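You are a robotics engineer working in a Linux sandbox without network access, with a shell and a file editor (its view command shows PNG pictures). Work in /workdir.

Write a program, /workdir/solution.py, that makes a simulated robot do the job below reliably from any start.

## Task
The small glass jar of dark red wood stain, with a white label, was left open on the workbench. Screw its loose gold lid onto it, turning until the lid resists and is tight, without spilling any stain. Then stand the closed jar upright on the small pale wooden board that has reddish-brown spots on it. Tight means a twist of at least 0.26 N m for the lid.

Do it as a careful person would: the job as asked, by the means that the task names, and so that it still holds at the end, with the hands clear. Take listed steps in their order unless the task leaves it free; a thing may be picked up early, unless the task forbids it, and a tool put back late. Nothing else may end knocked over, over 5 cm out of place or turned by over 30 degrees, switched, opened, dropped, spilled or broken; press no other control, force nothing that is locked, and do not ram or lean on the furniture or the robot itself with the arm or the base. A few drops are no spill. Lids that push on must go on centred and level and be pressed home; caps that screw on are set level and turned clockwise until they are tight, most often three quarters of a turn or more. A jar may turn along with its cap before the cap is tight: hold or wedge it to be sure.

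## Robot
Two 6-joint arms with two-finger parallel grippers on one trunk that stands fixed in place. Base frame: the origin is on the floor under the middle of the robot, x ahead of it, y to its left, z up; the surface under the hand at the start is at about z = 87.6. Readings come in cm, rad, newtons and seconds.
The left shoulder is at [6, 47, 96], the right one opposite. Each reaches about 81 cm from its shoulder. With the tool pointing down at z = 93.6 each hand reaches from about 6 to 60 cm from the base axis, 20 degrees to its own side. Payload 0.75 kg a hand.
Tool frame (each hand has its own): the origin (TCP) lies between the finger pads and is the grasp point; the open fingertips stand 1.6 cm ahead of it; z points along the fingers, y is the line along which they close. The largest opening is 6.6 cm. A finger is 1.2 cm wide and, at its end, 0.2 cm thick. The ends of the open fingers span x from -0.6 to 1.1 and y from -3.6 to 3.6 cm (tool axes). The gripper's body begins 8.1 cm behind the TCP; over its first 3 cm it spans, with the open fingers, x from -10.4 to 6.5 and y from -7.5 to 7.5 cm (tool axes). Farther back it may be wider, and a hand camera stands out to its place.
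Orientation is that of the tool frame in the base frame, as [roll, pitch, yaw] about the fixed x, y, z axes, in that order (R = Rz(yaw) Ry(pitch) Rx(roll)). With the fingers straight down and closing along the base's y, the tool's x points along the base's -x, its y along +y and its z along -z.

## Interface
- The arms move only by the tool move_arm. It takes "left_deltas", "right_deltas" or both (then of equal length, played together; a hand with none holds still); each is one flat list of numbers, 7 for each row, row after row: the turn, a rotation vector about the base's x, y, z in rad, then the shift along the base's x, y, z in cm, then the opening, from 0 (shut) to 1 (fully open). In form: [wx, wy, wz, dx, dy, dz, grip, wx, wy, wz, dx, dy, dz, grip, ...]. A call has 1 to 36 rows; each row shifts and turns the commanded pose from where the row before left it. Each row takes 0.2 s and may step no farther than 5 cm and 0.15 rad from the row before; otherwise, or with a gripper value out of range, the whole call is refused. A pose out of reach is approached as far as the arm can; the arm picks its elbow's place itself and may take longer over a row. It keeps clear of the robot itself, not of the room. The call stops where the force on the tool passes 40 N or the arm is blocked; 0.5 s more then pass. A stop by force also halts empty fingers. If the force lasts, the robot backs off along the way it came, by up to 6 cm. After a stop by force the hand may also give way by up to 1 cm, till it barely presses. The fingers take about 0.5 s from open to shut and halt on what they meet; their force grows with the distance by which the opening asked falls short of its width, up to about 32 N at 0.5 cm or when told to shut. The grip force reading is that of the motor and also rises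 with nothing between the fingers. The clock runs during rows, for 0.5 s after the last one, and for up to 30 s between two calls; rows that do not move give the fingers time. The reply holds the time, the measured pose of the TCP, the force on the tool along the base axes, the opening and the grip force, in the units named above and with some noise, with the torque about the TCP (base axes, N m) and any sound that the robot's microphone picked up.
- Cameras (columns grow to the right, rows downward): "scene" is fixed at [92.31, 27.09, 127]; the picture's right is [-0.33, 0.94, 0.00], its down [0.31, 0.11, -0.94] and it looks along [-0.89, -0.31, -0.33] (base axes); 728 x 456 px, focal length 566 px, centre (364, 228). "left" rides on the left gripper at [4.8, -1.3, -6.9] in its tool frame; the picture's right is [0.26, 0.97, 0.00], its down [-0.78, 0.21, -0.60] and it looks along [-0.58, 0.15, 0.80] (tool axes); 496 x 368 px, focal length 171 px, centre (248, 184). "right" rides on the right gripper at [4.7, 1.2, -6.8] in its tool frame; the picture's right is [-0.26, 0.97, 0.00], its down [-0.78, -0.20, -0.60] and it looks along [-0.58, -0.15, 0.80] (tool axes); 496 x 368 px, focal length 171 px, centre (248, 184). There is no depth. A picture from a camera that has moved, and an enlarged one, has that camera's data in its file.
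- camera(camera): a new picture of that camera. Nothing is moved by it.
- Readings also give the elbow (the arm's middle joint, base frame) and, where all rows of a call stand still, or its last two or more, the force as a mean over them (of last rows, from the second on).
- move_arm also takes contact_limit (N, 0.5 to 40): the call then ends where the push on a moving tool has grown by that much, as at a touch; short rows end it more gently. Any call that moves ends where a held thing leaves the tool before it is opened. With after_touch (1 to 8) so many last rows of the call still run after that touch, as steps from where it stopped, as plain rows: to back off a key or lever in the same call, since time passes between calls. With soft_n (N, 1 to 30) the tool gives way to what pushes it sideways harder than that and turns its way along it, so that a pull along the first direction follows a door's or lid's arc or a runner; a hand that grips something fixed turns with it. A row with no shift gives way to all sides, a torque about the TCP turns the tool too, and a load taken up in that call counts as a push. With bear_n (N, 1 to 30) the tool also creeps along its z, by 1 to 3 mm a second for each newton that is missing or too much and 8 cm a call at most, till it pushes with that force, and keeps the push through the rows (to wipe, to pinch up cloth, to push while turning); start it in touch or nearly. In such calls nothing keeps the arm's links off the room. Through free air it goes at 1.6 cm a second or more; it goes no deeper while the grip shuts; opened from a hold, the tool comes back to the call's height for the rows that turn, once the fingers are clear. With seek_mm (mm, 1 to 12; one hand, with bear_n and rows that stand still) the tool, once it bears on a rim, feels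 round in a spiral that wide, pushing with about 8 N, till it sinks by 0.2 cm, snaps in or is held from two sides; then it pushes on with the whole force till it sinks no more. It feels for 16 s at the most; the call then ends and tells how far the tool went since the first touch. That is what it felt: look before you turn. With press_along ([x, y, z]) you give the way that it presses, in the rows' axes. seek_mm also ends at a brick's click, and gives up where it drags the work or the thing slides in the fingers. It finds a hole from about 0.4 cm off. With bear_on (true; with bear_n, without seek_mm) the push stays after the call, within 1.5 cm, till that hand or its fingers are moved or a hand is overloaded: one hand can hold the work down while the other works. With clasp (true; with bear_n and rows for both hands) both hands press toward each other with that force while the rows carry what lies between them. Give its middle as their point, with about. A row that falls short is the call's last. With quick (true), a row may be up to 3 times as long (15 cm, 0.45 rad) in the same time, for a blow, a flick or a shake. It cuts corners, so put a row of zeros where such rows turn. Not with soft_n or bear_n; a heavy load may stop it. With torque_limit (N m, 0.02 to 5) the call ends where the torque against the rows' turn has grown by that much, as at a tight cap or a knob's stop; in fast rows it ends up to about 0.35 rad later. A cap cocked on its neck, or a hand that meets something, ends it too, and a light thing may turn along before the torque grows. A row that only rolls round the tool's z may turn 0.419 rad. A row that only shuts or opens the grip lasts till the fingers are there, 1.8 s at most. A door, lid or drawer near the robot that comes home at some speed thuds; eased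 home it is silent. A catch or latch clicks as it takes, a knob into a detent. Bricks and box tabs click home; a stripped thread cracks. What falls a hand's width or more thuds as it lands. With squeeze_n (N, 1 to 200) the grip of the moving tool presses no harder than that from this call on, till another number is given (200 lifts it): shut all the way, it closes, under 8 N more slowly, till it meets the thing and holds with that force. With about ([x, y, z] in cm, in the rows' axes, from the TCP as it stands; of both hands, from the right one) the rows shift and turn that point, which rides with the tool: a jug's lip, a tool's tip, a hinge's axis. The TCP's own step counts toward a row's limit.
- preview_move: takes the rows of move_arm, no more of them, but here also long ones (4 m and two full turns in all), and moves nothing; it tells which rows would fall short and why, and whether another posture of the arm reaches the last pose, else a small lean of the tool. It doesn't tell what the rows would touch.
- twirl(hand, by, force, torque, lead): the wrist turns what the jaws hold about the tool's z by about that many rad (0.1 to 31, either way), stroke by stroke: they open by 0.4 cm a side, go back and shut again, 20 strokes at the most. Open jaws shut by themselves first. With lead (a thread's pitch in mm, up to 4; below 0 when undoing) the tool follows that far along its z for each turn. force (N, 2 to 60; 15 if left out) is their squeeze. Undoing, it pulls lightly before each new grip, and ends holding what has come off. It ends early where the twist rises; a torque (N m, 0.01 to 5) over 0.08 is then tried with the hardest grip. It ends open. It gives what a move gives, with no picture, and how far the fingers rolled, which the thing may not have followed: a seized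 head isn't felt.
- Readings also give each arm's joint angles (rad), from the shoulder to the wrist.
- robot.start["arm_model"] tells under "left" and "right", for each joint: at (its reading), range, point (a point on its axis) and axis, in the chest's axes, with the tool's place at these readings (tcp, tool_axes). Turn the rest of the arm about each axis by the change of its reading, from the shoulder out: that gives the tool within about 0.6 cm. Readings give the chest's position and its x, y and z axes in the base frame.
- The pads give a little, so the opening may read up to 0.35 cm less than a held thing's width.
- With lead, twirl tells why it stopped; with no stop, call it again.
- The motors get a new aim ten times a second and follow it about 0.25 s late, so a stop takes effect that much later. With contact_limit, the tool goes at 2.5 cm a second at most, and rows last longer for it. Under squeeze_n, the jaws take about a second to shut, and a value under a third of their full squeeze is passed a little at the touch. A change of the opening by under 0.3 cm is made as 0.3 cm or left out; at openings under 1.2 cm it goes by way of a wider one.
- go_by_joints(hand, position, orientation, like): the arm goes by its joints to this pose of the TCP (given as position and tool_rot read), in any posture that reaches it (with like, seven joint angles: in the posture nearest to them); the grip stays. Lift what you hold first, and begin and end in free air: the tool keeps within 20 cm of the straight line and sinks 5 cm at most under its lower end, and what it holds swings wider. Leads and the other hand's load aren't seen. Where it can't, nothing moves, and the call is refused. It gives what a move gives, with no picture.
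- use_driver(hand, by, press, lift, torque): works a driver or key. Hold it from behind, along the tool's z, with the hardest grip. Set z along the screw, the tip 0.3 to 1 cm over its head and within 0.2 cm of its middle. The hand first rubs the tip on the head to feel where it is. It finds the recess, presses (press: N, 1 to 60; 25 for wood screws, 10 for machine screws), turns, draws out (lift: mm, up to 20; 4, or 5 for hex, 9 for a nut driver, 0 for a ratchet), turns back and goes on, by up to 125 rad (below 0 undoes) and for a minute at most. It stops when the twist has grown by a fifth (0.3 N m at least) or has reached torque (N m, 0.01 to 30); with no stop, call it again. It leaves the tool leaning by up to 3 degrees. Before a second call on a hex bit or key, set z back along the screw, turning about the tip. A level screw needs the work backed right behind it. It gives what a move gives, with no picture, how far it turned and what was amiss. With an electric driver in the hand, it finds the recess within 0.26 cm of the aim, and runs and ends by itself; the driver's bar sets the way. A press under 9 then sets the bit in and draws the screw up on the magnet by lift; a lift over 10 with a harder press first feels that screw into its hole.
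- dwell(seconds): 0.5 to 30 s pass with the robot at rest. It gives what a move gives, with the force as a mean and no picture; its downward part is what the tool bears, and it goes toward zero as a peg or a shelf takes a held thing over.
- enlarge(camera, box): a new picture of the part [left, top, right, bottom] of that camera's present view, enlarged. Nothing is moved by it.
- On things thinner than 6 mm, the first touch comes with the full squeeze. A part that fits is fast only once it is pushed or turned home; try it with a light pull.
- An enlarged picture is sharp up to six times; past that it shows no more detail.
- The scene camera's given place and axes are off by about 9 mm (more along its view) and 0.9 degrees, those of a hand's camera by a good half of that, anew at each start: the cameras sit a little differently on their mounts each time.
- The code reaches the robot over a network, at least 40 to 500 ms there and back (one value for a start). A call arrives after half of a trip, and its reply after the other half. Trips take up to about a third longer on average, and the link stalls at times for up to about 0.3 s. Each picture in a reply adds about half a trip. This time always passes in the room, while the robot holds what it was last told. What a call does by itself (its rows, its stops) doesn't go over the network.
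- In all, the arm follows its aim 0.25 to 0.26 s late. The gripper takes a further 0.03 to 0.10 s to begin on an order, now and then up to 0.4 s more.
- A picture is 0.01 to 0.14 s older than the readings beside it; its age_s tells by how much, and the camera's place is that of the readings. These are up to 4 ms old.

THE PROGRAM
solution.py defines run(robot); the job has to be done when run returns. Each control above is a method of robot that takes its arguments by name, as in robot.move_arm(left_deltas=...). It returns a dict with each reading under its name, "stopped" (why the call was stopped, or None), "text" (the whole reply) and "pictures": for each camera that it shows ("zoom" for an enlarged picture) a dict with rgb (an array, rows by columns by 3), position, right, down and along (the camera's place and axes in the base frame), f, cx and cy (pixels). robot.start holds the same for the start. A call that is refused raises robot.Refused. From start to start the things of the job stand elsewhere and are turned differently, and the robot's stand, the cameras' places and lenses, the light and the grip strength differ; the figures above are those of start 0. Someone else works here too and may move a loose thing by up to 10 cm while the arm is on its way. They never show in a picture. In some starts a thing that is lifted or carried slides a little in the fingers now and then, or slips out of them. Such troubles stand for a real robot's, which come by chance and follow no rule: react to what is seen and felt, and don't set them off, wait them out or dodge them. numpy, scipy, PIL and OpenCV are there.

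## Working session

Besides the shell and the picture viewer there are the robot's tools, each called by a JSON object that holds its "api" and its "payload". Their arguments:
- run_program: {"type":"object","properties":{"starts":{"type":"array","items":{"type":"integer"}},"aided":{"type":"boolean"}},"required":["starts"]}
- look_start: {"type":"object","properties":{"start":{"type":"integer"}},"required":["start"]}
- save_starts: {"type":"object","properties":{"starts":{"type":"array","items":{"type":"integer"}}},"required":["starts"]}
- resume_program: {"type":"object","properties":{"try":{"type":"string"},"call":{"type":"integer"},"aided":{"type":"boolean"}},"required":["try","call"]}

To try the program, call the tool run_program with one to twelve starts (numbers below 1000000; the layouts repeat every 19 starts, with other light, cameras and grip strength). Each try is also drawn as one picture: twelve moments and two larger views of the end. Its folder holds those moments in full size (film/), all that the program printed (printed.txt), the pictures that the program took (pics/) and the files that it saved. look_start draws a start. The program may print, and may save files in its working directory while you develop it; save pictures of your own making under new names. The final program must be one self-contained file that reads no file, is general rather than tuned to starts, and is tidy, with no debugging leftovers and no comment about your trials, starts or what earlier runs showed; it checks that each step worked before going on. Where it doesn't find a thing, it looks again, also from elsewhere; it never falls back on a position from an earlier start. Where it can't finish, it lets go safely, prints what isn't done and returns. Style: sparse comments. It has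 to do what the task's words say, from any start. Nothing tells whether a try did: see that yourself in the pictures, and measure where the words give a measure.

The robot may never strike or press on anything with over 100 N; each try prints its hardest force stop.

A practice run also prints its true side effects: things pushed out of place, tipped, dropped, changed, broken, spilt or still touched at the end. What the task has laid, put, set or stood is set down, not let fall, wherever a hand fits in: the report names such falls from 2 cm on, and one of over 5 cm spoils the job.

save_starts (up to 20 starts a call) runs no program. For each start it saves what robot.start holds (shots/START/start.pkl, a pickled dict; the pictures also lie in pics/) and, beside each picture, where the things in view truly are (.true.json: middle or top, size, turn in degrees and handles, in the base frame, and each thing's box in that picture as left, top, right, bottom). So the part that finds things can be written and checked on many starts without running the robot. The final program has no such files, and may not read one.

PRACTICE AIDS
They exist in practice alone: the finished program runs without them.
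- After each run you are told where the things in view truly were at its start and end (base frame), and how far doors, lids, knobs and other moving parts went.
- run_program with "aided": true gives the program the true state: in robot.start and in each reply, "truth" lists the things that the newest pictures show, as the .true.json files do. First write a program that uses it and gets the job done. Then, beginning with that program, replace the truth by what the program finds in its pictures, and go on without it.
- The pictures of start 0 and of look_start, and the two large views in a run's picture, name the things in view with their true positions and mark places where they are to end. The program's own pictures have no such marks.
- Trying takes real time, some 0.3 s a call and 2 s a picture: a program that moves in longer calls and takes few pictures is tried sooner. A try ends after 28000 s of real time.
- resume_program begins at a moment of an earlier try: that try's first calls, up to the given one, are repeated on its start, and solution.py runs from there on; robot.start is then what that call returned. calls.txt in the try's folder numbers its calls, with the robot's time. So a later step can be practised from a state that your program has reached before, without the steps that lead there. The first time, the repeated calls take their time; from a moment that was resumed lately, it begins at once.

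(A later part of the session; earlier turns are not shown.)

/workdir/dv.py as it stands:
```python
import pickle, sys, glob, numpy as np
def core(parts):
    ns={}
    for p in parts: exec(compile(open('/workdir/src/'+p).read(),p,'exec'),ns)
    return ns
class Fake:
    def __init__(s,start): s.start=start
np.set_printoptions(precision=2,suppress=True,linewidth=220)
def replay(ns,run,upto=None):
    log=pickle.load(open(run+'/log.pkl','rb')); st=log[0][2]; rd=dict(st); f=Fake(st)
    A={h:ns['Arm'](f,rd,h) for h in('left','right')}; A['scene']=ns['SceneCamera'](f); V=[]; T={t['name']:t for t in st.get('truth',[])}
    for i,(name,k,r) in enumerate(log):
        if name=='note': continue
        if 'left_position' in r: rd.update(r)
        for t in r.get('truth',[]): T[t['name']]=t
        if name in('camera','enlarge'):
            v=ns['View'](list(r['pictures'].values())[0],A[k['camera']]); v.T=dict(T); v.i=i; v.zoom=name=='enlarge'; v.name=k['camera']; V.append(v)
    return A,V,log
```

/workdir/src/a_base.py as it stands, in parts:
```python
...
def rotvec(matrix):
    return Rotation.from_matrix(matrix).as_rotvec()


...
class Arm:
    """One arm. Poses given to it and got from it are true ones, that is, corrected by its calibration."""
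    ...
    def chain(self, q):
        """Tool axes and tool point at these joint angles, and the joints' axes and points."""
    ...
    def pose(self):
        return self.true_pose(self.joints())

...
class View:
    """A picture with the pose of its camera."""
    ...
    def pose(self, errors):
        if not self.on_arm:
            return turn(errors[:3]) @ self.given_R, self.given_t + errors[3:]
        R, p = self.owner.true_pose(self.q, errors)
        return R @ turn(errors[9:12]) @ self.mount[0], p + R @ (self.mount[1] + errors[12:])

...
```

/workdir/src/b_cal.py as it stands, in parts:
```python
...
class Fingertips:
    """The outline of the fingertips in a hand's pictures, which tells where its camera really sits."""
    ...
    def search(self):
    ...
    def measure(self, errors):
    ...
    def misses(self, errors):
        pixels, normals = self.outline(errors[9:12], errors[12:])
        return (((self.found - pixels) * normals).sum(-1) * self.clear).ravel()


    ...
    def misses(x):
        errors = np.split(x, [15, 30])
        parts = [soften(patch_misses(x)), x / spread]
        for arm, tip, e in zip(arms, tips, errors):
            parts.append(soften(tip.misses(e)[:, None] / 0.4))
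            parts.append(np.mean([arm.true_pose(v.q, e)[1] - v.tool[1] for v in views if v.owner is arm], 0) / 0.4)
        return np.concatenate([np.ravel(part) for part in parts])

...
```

```bash
cd /workdir; cat > fit2.py <<'E'
from dv import *
ns=core(['a_base.py','b_cal.py']); globals().update(ns)
for run in sys.argv[1:]:
    P,C,x,cnt=pickle.load(open(run+'/ba.pkl','rb')); st=pickle.load(open(run+'/log.pkl','rb'))[0][1]
    for h in('right','left'):
        rd=dict(st); a=Arm(Fake(st),rd,h); V=[]
        for (c,p,s),(R,t),k in list(zip(P,C,cnt))[3:]:
            if c==h and k>150: rd.update(s); v=View(p,a); v.ba=R,t; V.append(v)
        tip=Fingertips(V); e=np.zeros(15); e[12:]=tip.search()
        for it in range(3):
            tip.measure(e); e[12:]=least_squares(lambda x:tip.misses(np.r_[np.zeros(12),x])/.3,e[12:],loss='soft_l1').x
        def tau(q):
            R,p,(ax,pt)=a.chain(q); coms=[((pt[1]+pt[2])/2,.8,1),((pt[2]+pt[4])/2,.8,2),(p+R@[-1.5,0,-12],.9,5)]
            return np.array([sum(m*ax[j]@np.cross(c-pt[j],[0,0,-.098]) for c,m,k in coms if j<=k) for j in range(6)])
        for v in V: v.tau=tau(v.q)
        for mode in('plain','flex','fing','fing+flex'):
            def res(x):
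                r=[]
                for v in V:
                    ee=x[:15].copy()
                    if 'flex' in mode: ee[:6]+=x[15:]*v.tau
                    R,t=v.pose(ee); r.append(np.r_[rotvec(R@v.ba[0].T)/.0015,(t-v.ba[1])/.03])
                return np.r_[np.ravel(r),x/np.r_[[.012,.012,.012,.06,.05,.06]+[1.2]*3+[.008]*3+[.7]*3,[.003]*3+[.03]*3],tip.misses(x[:15])/.3*('fing' in mode)]
            x=least_squares(res,np.r_[e,np.zeros(6)],x_scale='jac').x; r=res(x)[:6*len(V)].reshape(-1,6)
            ff=least_squares(lambda y:tip.misses(np.r_[x[:12],y]),e[12:]).x
            print(run[-1],h[0],'%-9s'%mode,np.degrees(x[:6]),'flex',np.degrees(x[16:]),'mount-fing',x[12:15]-ff,'rms',np.degrees(.0015*r[:,:3].std()).round(3),(.03*r[:,3:].std()).round(3),tip.misses(x[:15]).std().round(2))
E
python3 fit2.py runs/003_start*
```

```text
0 r plain     [ 1.16  0.16  0.06 -5.14  1.3   2.63] flex [0. 0. 0. 0. 0.] mount-fing [0.1  0.02 0.28] rms 0.081 0.044 2.14
0 r flex      [ 1.17  0.21 -0.36 -5.12  1.25  2.64] flex [-0.01  0.11 -0.13  0.3  -0.09] mount-fing [0.1  0.01 0.32] rms 0.082 0.043 2.32
0 r fing      [ 1.1   0.2   0.17 -5.1   1.19  2.3 ] flex [0. 0. 0. 0. 0.] mount-fing [ 0.01  0.   -0.02] rms 0.084 0.048 0.15
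0 r fing+flex [ 1.12  0.22 -0.3  -5.1   1.15  2.33] flex [-0.01  0.13  1.23  1.6  -0.27] mount-fing [ 0.  0. -0.] rms 0.085 0.043 0.12
0 l plain     [ 0.33  0.1  -1.21  0.6   1.92  3.41] flex [0. 0. 0. 0. 0.] mount-fing [-0.19 -0.01 -0.38] rms 0.046 0.032 4.26
0 l flex      [ 0.31 -0.15 -0.78  0.57  2.09  3.4 ] flex [ 0.02 -0.1   0.66 -0.03 -0.01] mount-fing [-0.2  -0.05 -0.38] rms 0.039 0.031 4.47
0 l fing      [ 0.45  0.09 -0.4   0.53  0.89  3.28] flex [0. 0. 0. 0. 0.] mount-fing [-0. -0. -0.] rms 0.058 0.054 0.14
0 l fing+flex [ 0.43 -0.46 -0.45  0.62  0.85  3.21] flex [ 0.04  0.07 -2.69  0.01 -0.02] mount-fing [-0. -0. -0.] rms 0.06 0.043 0.15
3 r plain     [ 0.01  0.04 -0.45 -0.85  2.68 -0.15] flex [0. 0. 0. 0. 0.] mount-fing [ 0.02  0.04 -0.13] rms 0.043 0.021 0.79
3 r flex      [ 0.02 -0.27 -0.09 -0.84  2.67 -0.14] flex [ 0.03 -0.08 -0.92 -0.43  0.  ] mount-fing [ 0.06  0.04 -0.25] rms 0.039 0.02 1.22
3 r fing      [ 0.01  0.03 -0.36 -0.82  2.58  0.02] flex [0. 0. 0. 0. 0.] mount-fing [ 0.  0. -0.] rms 0.045 0.025 0.16
3 r fing+flex [ 0.03 -0.24 -0.05 -0.79  2.56  0.03] flex [ 0.03 -0.08 -0.05  0.97 -0.16] mount-fing [ 0.  0. -0.] rms 0.047 0.021 0.15
3 l plain     [-0.05 -0.28  0.49  0.38  0.54 -2.18] flex [0. 0. 0. 0. 0.] mount-fing [-0.05 -0.01  0.  ] rms 0.031 0.03 0.63
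3 l flex      [-0.07 -0.37  0.44  0.37  0.64 -2.18] flex [ 0.01  0.03  1.14  0.03 -0.02] mount-fing [-0.09 -0.02  0.02] rms 0.029 0.03 0.97
3 l fing      [-0.01 -0.22  0.44  0.35  0.43 -1.52] flex [0. 0. 0. 0. 0.] mount-fing [-0. -0.  0.] rms 0.033 0.032 0.12
3 l fing+flex [-0.02 -0.29  0.4   0.36  0.43 -1.53] flex [ 0.    0.02 -0.57 -0.05 -0.03] mount-fing [-0. -0.  0.] rms 0.03 0.032 0.12
7 r plain     [ 0.51  0.65 -0.49 -3.46  1.04 -0.59] flex [0. 0. 0. 0. 0.] mount-fing [ 0.06  0.05 -0.69] rms 0.03 0.024 3.34
7 r flex      [ 0.5   0.56 -0.5  -3.47  1.07 -0.6 ] flex [ 0.01  0.01  0.25  0.   -0.01] mount-fing [ 0.05  0.05 -0.72] rms 0.028 0.024 3.55
7 r fing      [ 0.57  0.7  -0.47 -3.41  1.01 -0.5 ] flex [0. 0. 0. 0. 0.] mount-fing [ 0.01  0.   -0.01] rms 0.035 0.034 0.13
7 r fing+flex [ 0.58  0.63 -0.52 -3.42  1.   -0.49] flex [ 0.    0.02  1.27  1.6  -0.24] mount-fing [ 0.  0. -0.] rms 0.039 0.026 0.11
7 l plain     [ 0.76 -0.55  0.54 -0.37 -1.31 -0.26] flex [0. 0. 0. 0. 0.] mount-fing [-0.13  0.01  0.03] rms 0.063 0.039 1.64
7 l flex      [ 0.75 -0.56  0.46 -0.4  -1.21 -0.25] flex [-0.    0.03  0.85 -0.2  -0.11] mount-fing [-0.15 -0.01  0.03] rms 0.053 0.039 2.0
7 l fing      [ 0.8  -0.33  0.18 -0.42 -1.36 -0.09] flex [0. 0. 0. 0. 0.] mount-fing [-0. -0.  0.] rms 0.073 0.044 0.09
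7 l fing+flex [ 0.78 -0.5   0.42 -0.38 -1.34 -0.12] flex [ 0.01 -0.04 -1.5  -0.12 -0.13] mount-fing [-0. -0.  0.] rms 0.069 0.041 0.09
```

```bash
cd /workdir; ls; ls src runs; cat src/a_base.py
```

```text
ba.py
ba2.py
bl.py
devlib.py
dv.py
exp.py
fing.py
fit1.py
fit2.py
meas.py
mont.py
pics
runs
shots
solution.py
src
start0
t_cal.py
t_cal2.py
t_nom.py
t_tip.py
runs:
002_start0
003_start0
003_start3
003_start7
004_start4
005_start0
005_start1
005_start2
005_start3
006_start0
006_start2

src:
a_base.py
b_cal.py
dev_rec.py
e_bl.py
e_survey.py
"""Screw the lid onto the stain jar and stand the jar on the spotted board.

The left hand holds the jar from the side, the right hand turns the lid from above. Both arms are first
calibrated against the grain of the bench top. Lengths are in cm, angles in rad unless marked as degrees.
"""
import itertools

import cv2
import numpy as np
from scipy.ndimage import map_coordinates
from scipy.optimize import least_squares
from scipy.spatial.transform import Rotation

BENCH = 87.6
JAR_R, JAR_H, NECK_R = 2.97, 8.8, 2.3
LID_R, LID_H = 2.55, 1.5
BOARD_L, BOARD_W, BOARD_H = 16.0, 7.0, 2.0
TIP = 1.6
UP = np.array([0.0, 0.0, 1.0])
JOINTS = [0, 1, 3, 4, 5, 6]
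BACKLASH = np.array([0.003, 0.019, 0.007, 0.0025, 0.003, 0.004])


class Trouble(Exception):
    """A step that could not be done."""


def turn(vector):
    return Rotation.from_rotvec(vector).as_matrix()


def rotvec(matrix):
    return Rotation.from_matrix(matrix).as_rotvec()


def norm(vector):
    return float(np.linalg.norm(vector))


def heading(yaw):
    return np.array([np.cos(np.radians(yaw)), np.sin(np.radians(yaw)), 0.0])


def at(xy, height):
    return np.array([xy[0], xy[1], BENCH + height])


def attitude(yaw, dip=90.0):
    """Tool axes for fingers that point toward yaw and dip below the level, both in degrees."""
    z = heading(yaw) * np.cos(np.radians(dip)) - UP * np.sin(np.radians(dip))
    y = heading(yaw + 90)
    return np.column_stack([np.cross(y, z), y, z])


class Arm:
    """One arm. Poses given to it and got from it are true ones, that is, corrected by its calibration."""

    def __init__(self, robot, readings, side):
        self.robot, self.readings, self.side = robot, readings, side
        model = robot.start["arm_model"][side]
        chest, axes = np.array(robot.start["chest position"]), np.array(robot.start["chest axes"])
        self.axes = np.array(model["axis"])[JOINTS] @ axes
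        self.axes /= np.linalg.norm(self.axes, axis=1, keepdims=True)
        self.points = np.array(model["point"])[JOINTS] @ axes + chest
        self.zero = np.array(model["at"])[JOINTS]
        self.range = np.array(model["range"])[JOINTS]
        self.tool = turn(rotvec((np.array(model["tool_axes"]) @ axes).T)), np.array(model["tcp"]) @ axes + chest
        self.shoulder = self.points[1]
        self.errors = np.zeros(15)  # joint offsets, base shift, camera turn, camera shift
        self.play = np.zeros(6)  # how far each joint's command leads the joint
        self.grip = 1.0

    def chain(self, q):
        """Tool axes and tool point at these joint angles, and the joints' axes and points."""
        R, t, axes, points = np.eye(3), np.zeros(3), [], []
        for axis, point, step in zip(self.axes, self.points, turn(self.axes * (q - self.zero)[:, None])):
            axes.append(R @ axis)
            points.append(R @ point + t)
            R, t = R @ step, t + R @ (point - step @ point)
        return R @ self.tool[0], R @ self.tool[1] + t, (np.array(axes), np.array(points))

    def solve(self, R, p, q, rounds=40):
        """Joint angles near q that give this pose in the uncorrected model, and the miss that remains."""
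        weight = np.array([20, 20, 20, 1, 1, 1])
        for _ in range(rounds):
            R0, p0, (axes, points) = self.chain(q)
            miss = np.r_[rotvec(R @ R0.T), p - p0] * weight
            J = (np.c_[axes, np.cross(axes, p0 - points)] * weight).T
            if norm(miss) < 0.003:
                break
            step = np.linalg.solve(J.T @ J + 0.5 * np.eye(6), J.T @ miss)
            q = q + step * min(1.0, 0.3 / (np.abs(step).max() + 1e-9))
        return q, norm(miss)

    def read(self, name):
        return np.array(self.readings[f"{self.side}_{name}"])

    def read_pose(self):
        return Rotation.from_euler("xyz", self.read("tool_rot")).as_matrix(), self.read("position")

    def joints(self):
        return self.solve(*self.read_pose(), self.read("joint angles")[JOINTS], 3)[0]

    def true_pose(self, q, errors=None):
        errors = self.errors if errors is None else errors
        R, p, _ = self.chain(q + errors[:6])
        return R, p + errors[6:9]

    def pose(self):
        return self.true_pose(self.joints())

    def joints_for(self, R, p, seed=None):
        """Joint angles for a true pose, or None if it is out of reach."""
        seed = self.joints() if seed is None else seed
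        q, miss = self.solve(R, p - self.errors[6:9], seed + self.errors[:6])
        q = q - self.errors[:6]
        inside = np.all(q > self.range[:, 0] + 0.03) and np.all(q < self.range[:, 1] - 0.03)
        return q if miss < 0.1 and inside else None

    def call(self, control, **arguments):
        reply = getattr(self.robot, control)(**arguments)
        self.readings.update(reply)
        return reply

    def rows(self, rows, **options):
        return self.call("move_arm", **{f"{self.side}_deltas": [float(v) for v in np.ravel(rows)]}, **options)

    def rest(self, count=2):
        return [[0, 0, 0, 0, 0, 0, self.grip]] * count

    def set_grip(self, grip, **options):
        self.grip = grip
        self.rows(self.rest(4), **options)
        return float(self.read("finger_gap"))

    def move(self, R, p, speed=2.5, **options):
        """One straight move, with each joint's backlash taken up. Tells whether it ran to its end."""
        q0 = self.joints()
        goal = self.joints_for(R, p)
        if goal is None:
            raise Trouble(f"the {self.side} hand cannot reach {np.round(p, 1)}")
        R1, p1 = self.true_pose(q0)
        before = self.solve(turn(0.1 * rotvec(R1 @ R.T)) @ R, p + 0.1 * (p1 - p) - self.errors[6:9], goal, 8)[0]
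        way = goal - (before - self.errors[:6] if norm(p - p1) > 3 else q0)
        lead = np.where(np.abs(way) > 0.0005, np.sign(way) * BACKLASH * 0.85, self.play)
        (R0, p0, _), (R1, p1, _) = self.chain(q0 + self.play), self.chain(goal + lead)
        step = np.r_[rotvec(R1 @ R0.T), p1 - p0]
        count = int(np.ceil(max(norm(step[:3]) / min(0.14, 0.06 * speed), norm(step[3:]) / speed, 1)))
        stopped = None
        for first in range(0, count, 34):
            rows = [[*step / count, self.grip]] * min(34, count - first)
            stopped = self.rows(rows + self.rest(first + 34 >= count), **options)["stopped"]
            if stopped:
                break
        self.play = np.zeros(6) if stopped else np.clip(goal + lead - self.joints(), -BACKLASH, BACKLASH)
        return not stopped

    def go(self, R, p, within=0.4, speed=2.5, **options):
        """Move, then correct until the tool is that near to the pose."""
        for _ in range(8):
            if not self.move(R, p, speed, **options):
                return False
            R0, p0 = self.pose()
            if norm((p - p0) * [1, 1, 0.5]) < within and norm(rotvec(R @ R0.T)) < 0.012 + 0.05 * within:
                break
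        return True

    def swing(self, R, p, like):
        """Go by the joints to a pose in the posture of the joint angles given."""
        q = self.joints_for(R, p, like)
        if q is None:
            raise Trouble(f"the {self.side} hand cannot reach {np.round(p, 1)}")
        R, p, _ = self.chain(q)
        self.call("go_by_joints", hand=self.side, position=p.tolist(), like=np.insert(q, 2, 0).tolist(),
                  orientation=Rotation.from_matrix(R).as_euler("xyz").tolist())
        self.play = np.zeros(6)

    def look(self):
        return View(self.robot.camera(camera=self.side)["pictures"][self.side], self)

    def look_at(self, point, radius):
        """An enlarged picture of the space around a point."""
        R, p = self.pose()
        spot = self.eye @ (R.T @ (point - p) - self.eye_place - self.errors[12:])
        box = zoom_box(self.robot.start["pictures"][self.side], spot, radius)
        return View(self.robot.enlarge(camera=self.side, box=box)["pictures"]["zoom"], self)


def zoom_box(picture, spot, radius):
    size = np.array(picture["rgb"].shape[1::-1])
    middle = spot[:2] / max(spot[2], 1) * picture["f"] + [picture["cx"], picture["cy"]]
    half = size / size[1] * np.clip(picture["f"] * radius * norm(spot) / max(spot[2], 1) ** 2, 30, size[1] / 2)
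    middle = np.clip(middle, half, size - half)
    return [int(v) for v in np.r_[middle - half, middle + half]]


class View:
    """A picture with the pose of its camera."""

    def __init__(self, picture, owner):
        self.rgb = np.asarray(picture["rgb"], np.float32)
        self.f, self.centre = picture["f"], np.array([picture["cx"], picture["cy"]]) - 0.5
        self.given_R = turn(rotvec(np.column_stack([picture[k] for k in ("right", "down", "along")])))
        self.given_t = np.array(picture["position"], float)
        self.owner = owner
        self.on_arm = isinstance(owner, Arm)
        if self.on_arm:
            self.q = owner.joints()
            self.gap = float(owner.read("finger_gap"))
            self.tool = R, p = owner.chain(self.q)[:2]
            self.mount = R.T @ self.given_R, R.T @ (self.given_t - p)
        self.refresh()

    def pose(self, errors):
        if not self.on_arm:
            return turn(errors[:3]) @ self.given_R, self.given_t + errors[3:]
        R, p = self.owner.true_pose(self.q, errors)
        return R @ turn(errors[9:12]) @ self.mount[0], p + R @ (self.mount[1] + errors[12:])

    def refresh(self):
        self.R, self.t = self.pose(self.owner.errors)

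    def project(self, points):
        local = (points - self.t) @ self.R
        return local[..., :2] / np.maximum(local[..., 2:], 0.01) * self.f + self.centre

    def shows(self, pixels, margin=2):
        return np.all((pixels > margin) & (pixels < np.array(self.rgb.shape[1::-1]) - 1 - margin), axis=-1)


class SceneCamera:
    def __init__(self, robot):
        self.robot, self.errors = robot, np.zeros(6)

    def look(self):
        return View(self.robot.camera(camera="scene")["pictures"]["scene"], self)


def sample(image, pixels):
    """The image's values at any array of pixel places."""
    where = [pixels[..., 1], pixels[..., 0]]
    if image.ndim == 2:
        return map_coordinates(image, where, order=1, mode="nearest")
    return np.stack([sample(image[..., k], pixels) for k in range(image.shape[2])], -1)
```

```bash
cd /workdir; cat src/b_cal.py; cat src/dev_rec.py; cat src/e_survey.py; cat dv.py; cat t_cal.py
```

```text
CL, NC, PW = 0.03, 0.65, 0.35
class Plan:
    """A picture laid flat on a level plane."""
    STEP, CORNER, SIZE = 0.1, np.array([15.0, -35.0]), (520, 800)

    def __init__(self, view, height=0.0):
        self.view = view
        place = np.column_stack([[self.STEP, 0, 0], [0, self.STEP, 0], at(self.CORNER, height) - view.t])
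        lens = np.array([[view.f, 0, view.centre[0]], [0, view.f, view.centre[1]], [0, 0, 1]])
        H = lens @ view.R.T @ place
        self.rgb = cv2.warpPerspective(view.rgb, H, self.SIZE, flags=cv2.INTER_CUBIC | cv2.WARP_INVERSE_MAP)
        x, y = np.meshgrid(*map(np.arange, self.SIZE))
        self.seen = H[2, 0] * x + H[2, 1] * y + H[2, 2] > 1
        if view.on_arm:
            foot = (view.t[:2] - self.CORNER) / self.STEP
            self.seen &= np.hypot(x - foot[0], y - foot[1]) * self.STEP < 2.2 * (view.t[2] - BENCH)
        red, green, blue = np.moveaxis(self.rgb, -1, 0)
        self.wood = self.seen & (red > 60) & (red > 1.15 * blue) & (green > 0.5 * red)

    def grain(self):
        """The fine pattern of the wood, and where it is valid."""
        mask = cv2.erode(self.wood.astype(np.float32), np.ones((7, 7)))
        level = np.log(np.maximum(self.rgb[..., 1], 0) + 10) * mask
        fine, coarse = (cv2.GaussianBlur(level, (0, 0), s) / (cv2.GaussianBlur(mask, (0, 0), s) + 1e-4) for s in (1.5, 10))
        return np.tanh((fine - coarse) / CL) * mask, mask

    def ray(self, x, y):
        return self.view.R.T @ (at(self.CORNER + self.STEP * np.array([x, y]), 0) - self.view.t)


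def match_grain(first, second, search, half=18):
    """Places of like patches in two plans, each with the root of its sharpness matrix."""
    (A, mask_a), (B, mask_b) = first, second
    k = 2 if search > 6 else 1
    A, mask_a, B, mask_b, search, half = A[::k, ::k], mask_a[::k, ::k], B[::k, ::k], mask_b[::k, ::k], search // k, half // k
    both = cv2.blur(mask_a * mask_b, (2 * half + 1,) * 2)
    wide = half + search
    for y, x in itertools.product(*(range(wide + 1, n - wide - 1, 26 // k) for n in A.shape)):
        if both[y, x] < 0.97:
            continue
        fit = cv2.matchTemplate(B[y - wide:y + wide + 1, x - wide:x + wide + 1],
                                A[y - half:y + half + 1, x - half:x + half + 1], cv2.TM_CCOEFF_NORMED)
        _, best, _, (u, v) = cv2.minMaxLoc(fit)
        if best < NC or not (0 < u < 2 * search and 0 < v < 2 * search):
            continue
        w = fit[v - 1:v + 2, u - 1:u + 2].astype(float)
        cross = (w[2, 2] + w[0, 0] - w[0, 2] - w[2, 0]) / 4
        bend = -np.array([[w[1, 2] + w[1, 0] - 2 * w[1, 1], cross], [cross, w[2, 1] + w[0, 1] - 2 * w[1, 1]]])
        if np.linalg.eigvalsh(bend)[0] < 1e-4:
            continue
        du, dv = np.linalg.solve(bend, np.array([w[1, 2] - w[1, 0], w[2, 1] - w[0, 1]]) / 2)
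        if max(abs(du), abs(dv)) < 1.5:
            root = np.linalg.cholesky(bend / (1.05 - best)).T / k
            yield (k * x, k * y), (k * (x + u - search + du), k * (y + v - search + dv)), root


class Fingertips:
    """The outline of the fingertips in a hand's pictures, which tells where its camera really sits."""

    def __init__(self, views):
        self.view = views[-1]
        self.mount = [np.mean(part, axis=0) for part in zip(*(v.mount for v in views))]
        self.image = np.percentile([v.rgb[..., 0] for v in views], 75, axis=0)
        lines = []
        for side in (-1, 1):
            near, far = np.array([0.8, self.view.gap / 2, TIP]), np.array([-0.18, self.view.gap / 2, TIP])
            outer = near + [0, 0.19, 0]
            ends = [(near, far), (far, far + [-0.69, 0.19, -2]), (outer, outer + [0.41, 0.85, -2])]
            lines += list(np.array(ends) * [1, side, 1])
        self.lines = np.array(lines)
        self.found = None

    def outline(self, camera_turn, camera_shift):
        local = (self.lines - (self.mount[1] + camera_shift)[..., None, None, :]) @ (turn(camera_turn) @ self.mount[0])
        ends = local[..., :2] / local[..., 2:] * self.view.f + self.view.centre
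        start, way = ends[..., :1, :], ends[..., 1:, :] - ends[..., :1, :]
        pixels = start + way * np.linspace(0.2, 0.85, 6)[:, None]
        return pixels, way[..., ::-1] * [1, -1] / np.linalg.norm(way, axis=-1, keepdims=True)

    def search(self):
        shifts = np.array(list(itertools.product(np.arange(-1.6, 1.6, 0.08), np.arange(-1.6, 1.6, 0.08),
                                                 np.arange(-2.1, 2.2, 0.15))))
        level = np.log(cv2.GaussianBlur(self.image, (0, 0), 0.8) + 30)
        pixels, normals = self.outline(np.zeros(3), shifts)
        pixels = pixels[..., ::2, :]
        step = np.abs(sample(level, pixels + 1.5 * normals) - sample(level, pixels - 1.5 * normals))
        return shifts[step.sum((1, 2)).argmax()]

    def measure(self, errors):
        pixels, normals = self.outline(errors[9:12], errors[12:])
        offsets = np.arange(-4, 4.1, 0.25)
        profile = sample(self.image, pixels[..., None, :] + normals[..., None, :] * offsets[:, None])
        step = np.abs(profile[..., 4:] - profile[..., :-4])
        weight = np.maximum(step - 0.5 * step.max(-1, keepdims=True), 1e-9)
        self.found = pixels + normals * (weight @ offsets[2:-2] / weight.sum(-1))[..., None]
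        self.clear = step.max(-1) > 10

    def misses(self, errors):
        pixels, normals = self.outline(errors[9:12], errors[12:])
        return (((self.found - pixels) * normals).sum(-1) * self.clear).ravel()


def soften(misses):
    return misses / (1 + (misses ** 2).sum(-1, keepdims=True)) ** PW


def calibrate(views, arms, scene):
    """Fit the errors of both arms and all cameras so that the pictures agree. Tells whether they do."""
    owners = [*arms, scene]
    spread = np.r_[np.tile([0.012, 0.012, 0.012, 0.06, 0.05, 0.06] + [1.2] * 3 + [0.008] * 3 + [0.7] * 3, 2),
                   [0.012] * 3 + [0.8] * 3]
    tips = [Fingertips([v for v in views if v.owner is arm]) for arm in arms]
    for arm, tip in zip(arms, tips):
        arm.errors[12:] = tip.search()
    owner_of = np.array([owners.index(v.owner) for v in views])
    heights = np.array([v.given_t[2] - BENCH for v in views])

    def patch_misses(x):
        errors = np.split(x, [15, 30])
        R, t = map(np.array, zip(*(v.pose(errors[k]) for v, k in zip(views, owner_of))))
        way = np.einsum("npij,npj->npi", R[pairs], rays)
        spots = t[pairs, :2] + way[..., :2] * (BENCH - t[pairs, 2:]) / way[..., 2:]
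        scale = np.mean((t[:, 2] - BENCH) / heights)
        return np.einsum("nij,nj->ni", roots, spots[:, 0] - spots[:, 1]) * 30 / scale

    def misses(x):
        errors = np.split(x, [15, 30])
        parts = [soften(patch_misses(x)), x / spread]
        for arm, tip, e in zip(arms, tips, errors):
            parts.append(soften(tip.misses(e)[:, None] / 0.4))
            parts.append(np.mean([arm.true_pose(v.q, e)[1] - v.tool[1] for v in views if v.owner is arm], 0) / 0.4)
        return np.concatenate([np.ravel(part) for part in parts])

    for search, across in ((20, False), (28, True), (8, True), (4, True)):
        for view in views:
            view.refresh()
        for arm, tip in zip(arms, tips):
            tip.measure(arm.errors)
        plans = [Plan(view) for view in views]
        grains = [plan.grain() for plan in plans]
        found = [((i, j), (plans[i].ray(*a), plans[j].ray(*b)), root)
                 for i, j in itertools.combinations(range(len(views)), 2) if across or owner_of[i] == owner_of[j]
                 for a, b, root in match_grain(grains[i], grains[j], search)]
        if len(found) < 100:
            return False
        pairs, rays, roots = map(np.array, zip(*found))
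        x = least_squares(misses, np.concatenate([o.errors for o in owners]), x_scale=spread, max_nfev=12, ftol=1e-4).x
        for owner, errors in zip(owners, np.split(x, [15, 30])):
            owner.errors = errors
    for view in views:
        view.refresh()
    good = owner_of[pairs[np.linalg.norm(patch_misses(x), axis=1) < 1]]
    counts = [np.sum(np.all(np.sort(good) == pair, axis=1)) for pair in ([0, 0], [1, 1], [0, 1])]
    tip_misses = [np.mean(tip.clear.ravel() & (np.abs(tip.misses(arm.errors)) < 0.8)) for arm, tip in zip(arms, tips)]
    calibrate.info = np.r_[counts, tip_misses, len(found), np.median(np.linalg.norm(patch_misses(x), axis=1)), [np.std(t.misses(a.errors)) for a, t in zip(arms, tips)]]
    return min(counts) >= 40 and min(tip_misses) > 0.7




import pickle, time
np.set_printoptions(precision=2, suppress=True, linewidth=200)
class Rec:
    def __init__(s, robot):
        s._r = robot; s.start = robot.start; s.Refused = robot.Refused; s.log = [('start', {}, robot.start)]
        s.T = {t['name']: t for t in robot.start.get('truth', [])}
    def __getattr__(s, name):
        def f(**k):
            r = getattr(s._r, name)(**k)
            s.log.append((name, k, r))
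            for t in r.get('truth', []): s.T[t['name']] = t
            return r
        return f
    def note(s, tag, x): s.log.append(('note', tag, x))
    def save(s): pickle.dump(s.log, open('log.pkl', 'wb'))
def run(robot):
    robot = Rec(robot)
    rd = dict(robot.start)
    L, R = Arm(robot, rd, 'left'), Arm(robot, rd, 'right')
    def rep(a, Rr, p):
        R0, p0 = a.pose(); print(a.side, p, 'err', p0 - p, np.degrees(rotvec(R0 @ Rr.T)), 'q', a.joints(), rd['stopped'])
    try:
        L.move(attitude(0), np.array([32, 24, 110.]))
        for x, y, z, yaw in [(30, -4, 104, 0), (38, -14, 104, 15), (36, -10, 103, -50), (30, -12, 105, 50), (32, -14, 111, -10)]:
            R.move(attitude(yaw), np.array([x, y, z], float)); rep(R, attitude(yaw), np.array([x, y, z])); R.look()
        R.move(attitude(0), np.array([28, -24, 112.]))
        for x, y, z, yaw, dip in [(32, 24, 110, 0, 90), (41, 17, 104, 20, 90), (34, 6, 106, -50, 90), (33, 5, 105, -55, 55), (36, 14, 105, -30, 60)]:
            L.move(attitude(yaw, dip), np.array([x, y, z], float)); rep(L, attitude(yaw, dip), np.array([x, y, z])); L.look()
        SceneCamera(robot).look()
    finally:
        robot.save()
import pickle, sys, glob, numpy as np
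def core(parts):
    ns={}
    for p in parts: exec(compile(open('/workdir/src/'+p).read(),p,'exec'),ns)
    return ns
class Fake:
    def __init__(s,start): s.start=start
np.set_printoptions(precision=2,suppress=True,linewidth=220)
def replay(ns,run,upto=None):
    log=pickle.load(open(run+'/log.pkl','rb')); st=log[0][2]; rd=dict(st); f=Fake(st)
    A={h:ns['Arm'](f,rd,h) for h in('left','right')}; A['scene']=ns['SceneCamera'](f); V=[]; T={t['name']:t for t in st.get('truth',[])}
    for i,(name,k,r) in enumerate(log):
        if name=='note': continue
        if 'left_position' in r: rd.update(r)
        for t in r.get('truth',[]): T[t['name']]=t
        if name in('camera','enlarge'):
            v=ns['View'](list(r['pictures'].values())[0],A[k['camera']]); v.T=dict(T); v.i=i; v.zoom=name=='enlarge'; v.name=k['camera']; V.append(v)
    return A,V,log
from dv import *
import time
ns=core(['a_base.py','b_cal.py']); globals().update(ns)
for run in sys.argv[1:]:
    A,V,log=replay(ns,run); t0=time.time()
    ok=calibrate(V[:11],[A['left'],A['right']],A['scene'])
    print(run,ok,calibrate.info,round(time.time()-t0,1))
    for h in('right','left'):
        e=A[h].errors; print('  ',h,np.degrees(e[:6]),e[6:9],np.degrees(e[9:12]),e[12:])
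    e=A['scene'].errors; print('   scene',np.degrees(e[:3]),e[3:])
    pickle.dump({h:A[h].errors for h in A},open(run+'/cal.pkl','wb'))
```

```bash
cd /workdir; cat fit2.py; cat t_tip.py; export OMP_NUM_THREADS=1; python3 t_cal.py runs/005_start0 runs/005_start1; ls runs/005_start0 runs/005_start0/pics
```

```text
from dv import *
ns=core(['a_base.py','b_cal.py']); globals().update(ns)
for run in sys.argv[1:]:
    P,C,x,cnt=pickle.load(open(run+'/ba.pkl','rb')); st=pickle.load(open(run+'/log.pkl','rb'))[0][1]
    for h in('right','left'):
        rd=dict(st); a=Arm(Fake(st),rd,h); V=[]
        for (c,p,s),(R,t),k in list(zip(P,C,cnt))[3:]:
            if c==h and k>150: rd.update(s); v=View(p,a); v.ba=R,t; V.append(v)
        tip=Fingertips(V); e=np.zeros(15); e[12:]=tip.search()
        for it in range(3):
            tip.measure(e); e[12:]=least_squares(lambda x:tip.misses(np.r_[np.zeros(12),x])/.3,e[12:],loss='soft_l1').x
        def tau(q):
            R,p,(ax,pt)=a.chain(q); coms=[((pt[1]+pt[2])/2,.8,1),((pt[2]+pt[4])/2,.8,2),(p+R@[-1.5,0,-12],.9,5)]
            return np.array([sum(m*ax[j]@np.cross(c-pt[j],[0,0,-.098]) for c,m,k in coms if j<=k) for j in range(6)])
        for v in V: v.tau=tau(v.q)
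        for mode in('plain','flex','fing','fing+flex'):
            def res(x):
                r=[]
                for v in V:
                    ee=x[:15].copy()
                    if 'flex' in mode: ee[:6]+=x[15:]*v.tau
                    R,t=v.pose(ee); r.append(np.r_[rotvec(R@v.ba[0].T)/.0015,(t-v.ba[1])/.03])
                return np.r_[np.ravel(r),x/np.r_[[.012,.012,.012,.06,.05,.06]+[1.2]*3+[.008]*3+[.7]*3,[.003]*3+[.03]*3],tip.misses(x[:15])/.3*('fing' in mode)]
            x=least_squares(res,np.r_[e,np.zeros(6)],x_scale='jac').x; r=res(x)[:6*len(V)].reshape(-1,6)
            ff=least_squares(lambda y:tip.misses(np.r_[x[:12],y]),e[12:]).x
            print(run[-1],h[0],'%-9s'%mode,np.degrees(x[:6]),'flex',np.degrees(x[16:]),'mount-fing',x[12:15]-ff,'rms',np.degrees(.0015*r[:,:3].std()).round(3),(.03*r[:,3:].std()).round(3),tip.misses(x[:15]).std().round(2))
from dv import *
import time
ns=core(['a_base.py','b_cal.py']); globals().update(ns)
for run in sys.argv[1:]:
    A,V,log=replay(ns,run)
    for h in('right','left'):
        tip=Fingertips([v for v in V if v.owner is A[h]]); t0=time.time(); e=np.zeros(15); e[12:]=tip.search(); s=e[12:].copy(); t1=time.time()-t0
        for it in range(3):
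            tip.measure(e); e[9:]=least_squares(lambda x:np.r_[tip.misses(np.r_[np.zeros(9),x])/.3,x[:3]/.002],e[9:],loss='soft_l1').x
        r=tip.misses(e).reshape(6,6)
        print(h[0],s,e[12:],round(t1,1),' | '.join('%5.2f %5.2f'%(a[0],a[-1]) for a in r))
runs/005_start0 False [ 418.    312.    574.      1.      0.67 2114.      0.67    0.31    0.51] 17.7
   right [ 0.88  0.06 -0.36 -5.29  1.73  2.33] [-0.29  0.85 -0.25] [-0.2  -0.03  0.47] [ 0.7  -0.15 -1.15]
   left [ 0.71 -0.01 -0.32  0.45  0.96  3.15] [0.62 0.48 0.02] [-0.25  0.38 -0.34] [-0.35 -0.69  0.85]
   scene [-0.21  0.38  0.36] [-1.23 -0.62 -0.04]
runs/005_start1 False [ 434.    404.    669.      1.      0.67 2754.      0.62    0.19    0.64] 29.9
   right [-0.8  -0.14 -0.15  2.25  0.93 -0.65] [ 0.39 -0.02 -0.21] [-0.02 -0.06 -0.03] [-0.06  0.39 -0.38]
   left [-0.43 -0.49  0.35  1.22 -0.77  0.39] [-0.12  0.2  -0.08] [0.12 0.16 0.16] [-0.14 -0.12  0.67]
   scene [ 0.53 -0.03 -0.16] [-0.04  0.16 -0.51]
runs/005_start0:
cal.pkl
calls.txt
film
film.png
log.pkl
pics
printed.txt
solution.py

runs/005_start0/pics:
000_left.json
000_left.png
000_right.json
000_right.png
000_scene.json
000_scene.png
003_right.json
003_right.png
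006_right.json
006_right.png
008_right.json
008_right.png
011_right.json
011_right.png
013_right.json
013_right.png
017_left.json
017_left.png
019_left.json
019_left.png
021_left.json
021_left.png
024_left.json
024_left.png
026_left.json
026_left.png
027_scene.json
027_scene.png
```

View /workdir/start0/pics/000_scene.png

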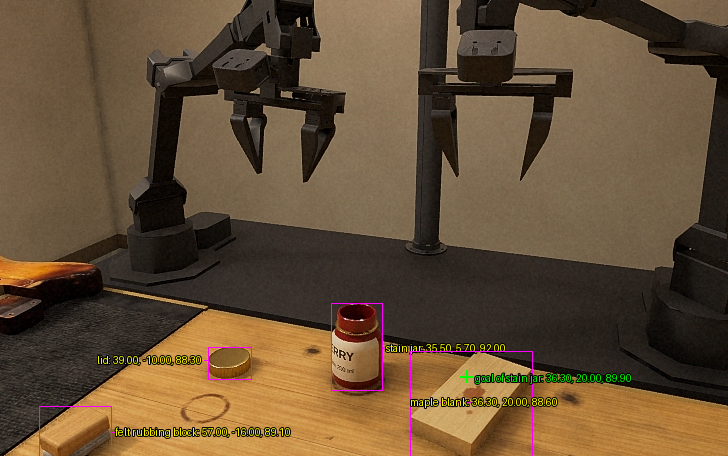

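```bash
cd /workdir; export OMP_NUM_THREADS=1; sed -i 's|parts.append(soften(tip.misses(e)\[:, None\] / 0.4))|parts.append(12 * soften(tip.misses(e)[:, None]))|' src/b_cal.py; (python3 t_cal.py runs/005_start0 runs/005_start1 > /tmp/a.txt &  python3 t_cal.py runs/005_start2 runs/005_start3 > /tmp/b.txt; wait); cat /tmp/a.txt /tmp/b.txt; python3 fit2.py runs/003_start0 runs/003_start3 runs/003_start7
```

```text
runs/005_start0 True [ 404.    280.    532.      1.      1.   2110.      0.73    0.12    0.15] 26.4
   right [ 0.92 -0.14 -0.25 -5.36  1.7   2.54] [-0.28  0.92 -0.3 ] [-0.24  0.05  0.28] [ 0.65 -0.22 -1.07]
   left [ 0.68  0.04 -0.5   0.41  1.09  3.12] [ 0.6   0.45 -0.09] [-0.25  0.38 -0.33] [-0.33 -0.69  0.8 ]
   scene [-0.2   0.37  0.33] [-1.23 -0.65 -0.06]
runs/005_start1 True [ 442.    340.    615.      1.      1.   2749.      0.69    0.09    0.12] 26.7
   right [-0.75 -0.32  0.12  2.21  0.75 -0.58] [ 0.41  0.01 -0.13] [-0.05  0.02 -0.07] [-0.12  0.34 -0.27]
   left [-0.45 -0.45  0.27  1.2  -0.72  0.32] [-0.12  0.18 -0.13] [0.1  0.16 0.1 ] [-0.13 -0.14  0.65]
   scene [ 0.53 -0.03 -0.16] [-0.06  0.18 -0.54]
runs/005_start2 True [ 245.    295.    427.      1.      1.   2171.      0.89    0.14    0.09] 22.4
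   right [ 0.26  0.13  0.07 -0.53 -0.91  1.65] [-0.1   0.17 -0.01] [ 0.08  0.08 -0.03] [-0.43 -0.12  0.91]
   left [ 0.56  0.25  0.24 -1.78 -2.01  1.67] [-0.45 -0.13  0.04] [-0.16 -0.02  0.04] [-0.22  0.07 -0.08]
   scene [ 0.97 -0.17 -0.02] [-0.13  0.4   0.35]
runs/005_start3 True [ 479.    293.    641.      1.      1.   2667.      0.69    0.13    0.16] 25.7
   right [ 0.08  0.3  -0.49 -0.94  2.36  0.09] [ 0.11  0.12 -0.07] [-0.44 -0.16 -0.22] [-0.37  0.26  0.45]
   left [-0.06 -0.11  0.47  0.47  0.4  -1.5 ] [0.25 0.11 0.14] [0.16 0.03 0.69] [ 0.77 -0.46 -0.77]
   scene [-0.63  0.03 -0.53] [0.13 0.98 0.01]
0 r plain     [ 1.16  0.16  0.06 -5.14  1.3   2.63] flex [0. 0. 0. 0. 0.] mount-fing [0.1  0.02 0.28] rms 0.081 0.044 2.14
0 r flex      [ 1.17  0.21 -0.36 -5.12  1.25  2.64] flex [-0.01  0.11 -0.13  0.3  -0.09] mount-fing [0.1  0.01 0.32] rms 0.082 0.043 2.32
0 r fing      [ 1.1   0.2   0.17 -5.1   1.19  2.3 ] flex [0. 0. 0. 0. 0.] mount-fing [ 0.01  0.   -0.02] rms 0.084 0.048 0.15
0 r fing+flex [ 1.12  0.22 -0.3  -5.1   1.15  2.33] flex [-0.01  0.13  1.23  1.6  -0.27] mount-fing [ 0.  0. -0.] rms 0.085 0.043 0.12
0 l plain     [ 0.33  0.1  -1.21  0.6   1.92  3.41] flex [0. 0. 0. 0. 0.] mount-fing [-0.19 -0.01 -0.38] rms 0.046 0.032 4.26
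0 l flex      [ 0.31 -0.15 -0.78  0.57  2.09  3.4 ] flex [ 0.02 -0.1   0.66 -0.03 -0.01] mount-fing [-0.2  -0.05 -0.38] rms 0.039 0.031 4.47
0 l fing      [ 0.45  0.09 -0.4   0.53  0.89  3.28] flex [0. 0. 0. 0. 0.] mount-fing [-0. -0. -0.] rms 0.058 0.054 0.14
0 l fing+flex [ 0.43 -0.46 -0.45  0.62  0.85  3.21] flex [ 0.04  0.07 -2.69  0.01 -0.02] mount-fing [-0. -0. -0.] rms 0.06 0.043 0.15
3 r plain     [ 0.01  0.04 -0.45 -0.85  2.68 -0.15] flex [0. 0. 0. 0. 0.] mount-fing [ 0.02  0.04 -0.13] rms 0.043 0.021 0.79
3 r flex      [ 0.02 -0.27 -0.09 -0.84  2.67 -0.14] flex [ 0.03 -0.08 -0.92 -0.43  0.  ] mount-fing [ 0.06  0.04 -0.25] rms 0.039 0.02 1.22
3 r fing      [ 0.01  0.03 -0.36 -0.82  2.58  0.02] flex [0. 0. 0. 0. 0.] mount-fing [ 0.  0. -0.] rms 0.045 0.025 0.16
3 r fing+flex [ 0.03 -0.24 -0.05 -0.79  2.56  0.03] flex [ 0.03 -0.08 -0.05  0.97 -0.16] mount-fing [ 0.  0. -0.] rms 0.047 0.021 0.15
3 l plain     [-0.05 -0.28  0.49  0.38  0.54 -2.18] flex [0. 0. 0. 0. 0.] mount-fing [-0.05 -0.01  0.  ] rms 0.031 0.03 0.63
3 l flex      [-0.07 -0.37  0.44  0.37  0.64 -2.18] flex [ 0.01  0.03  1.14  0.03 -0.02] mount-fing [-0.09 -0.02  0.02] rms 0.029 0.03 0.97
3 l fing      [-0.01 -0.22  0.44  0.35  0.43 -1.52] flex [0. 0. 0. 0. 0.] mount-fing [-0. -0.  0.] rms 0.033 0.032 0.12
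3 l fing+flex [-0.02 -0.29  0.4   0.36  0.43 -1.53] flex [ 0.    0.02 -0.57 -0.05 -0.03] mount-fing [-0. -0.  0.] rms 0.03 0.032 0.12
7 r plain     [ 0.51  0.65 -0.49 -3.46  1.04 -0.59] flex [0. 0. 0. 0. 0.] mount-fing [ 0.06  0.05 -0.69] rms 0.03 0.024 3.34
7 r flex      [ 0.5   0.56 -0.5  -3.47  1.07 -0.6 ] flex [ 0.01  0.01  0.25  0.   -0.01] mount-fing [ 0.05  0.05 -0.72] rms 0.028 0.024 3.55
7 r fing      [ 0.57  0.7  -0.47 -3.41  1.01 -0.5 ] flex [0. 0. 0. 0. 0.] mount-fing [ 0.01  0.   -0.01] rms 0.035 0.034 0.13
7 r fing+flex [ 0.58  0.63 -0.52 -3.42  1.   -0.49] flex [ 0.    0.02  1.27  1.6  -0.24] mount-fing [ 0.  0. -0.] rms 0.039 0.026 0.11
7 l plain     [ 0.76 -0.55  0.54 -0.37 -1.31 -0.26] flex [0. 0. 0. 0. 0.] mount-fing [-0.13  0.01  0.03] rms 0.063 0.039 1.64
7 l flex      [ 0.75 -0.56  0.46 -0.4  -1.21 -0.25] flex [-0.    0.03  0.85 -0.2  -0.11] mount-fing [-0.15 -0.01  0.03] rms 0.053 0.039 2.0
7 l fing      [ 0.8  -0.33  0.18 -0.42 -1.36 -0.09] flex [0. 0. 0. 0. 0.] mount-fing [-0. -0.  0.] rms 0.073 0.044 0.09
7 l fing+flex [ 0.78 -0.5   0.42 -0.38 -1.34 -0.12] flex [ 0.01 -0.04 -1.5  -0.12 -0.13] mount-fing [-0. -0.  0.] rms 0.069 0.041 0.09
```

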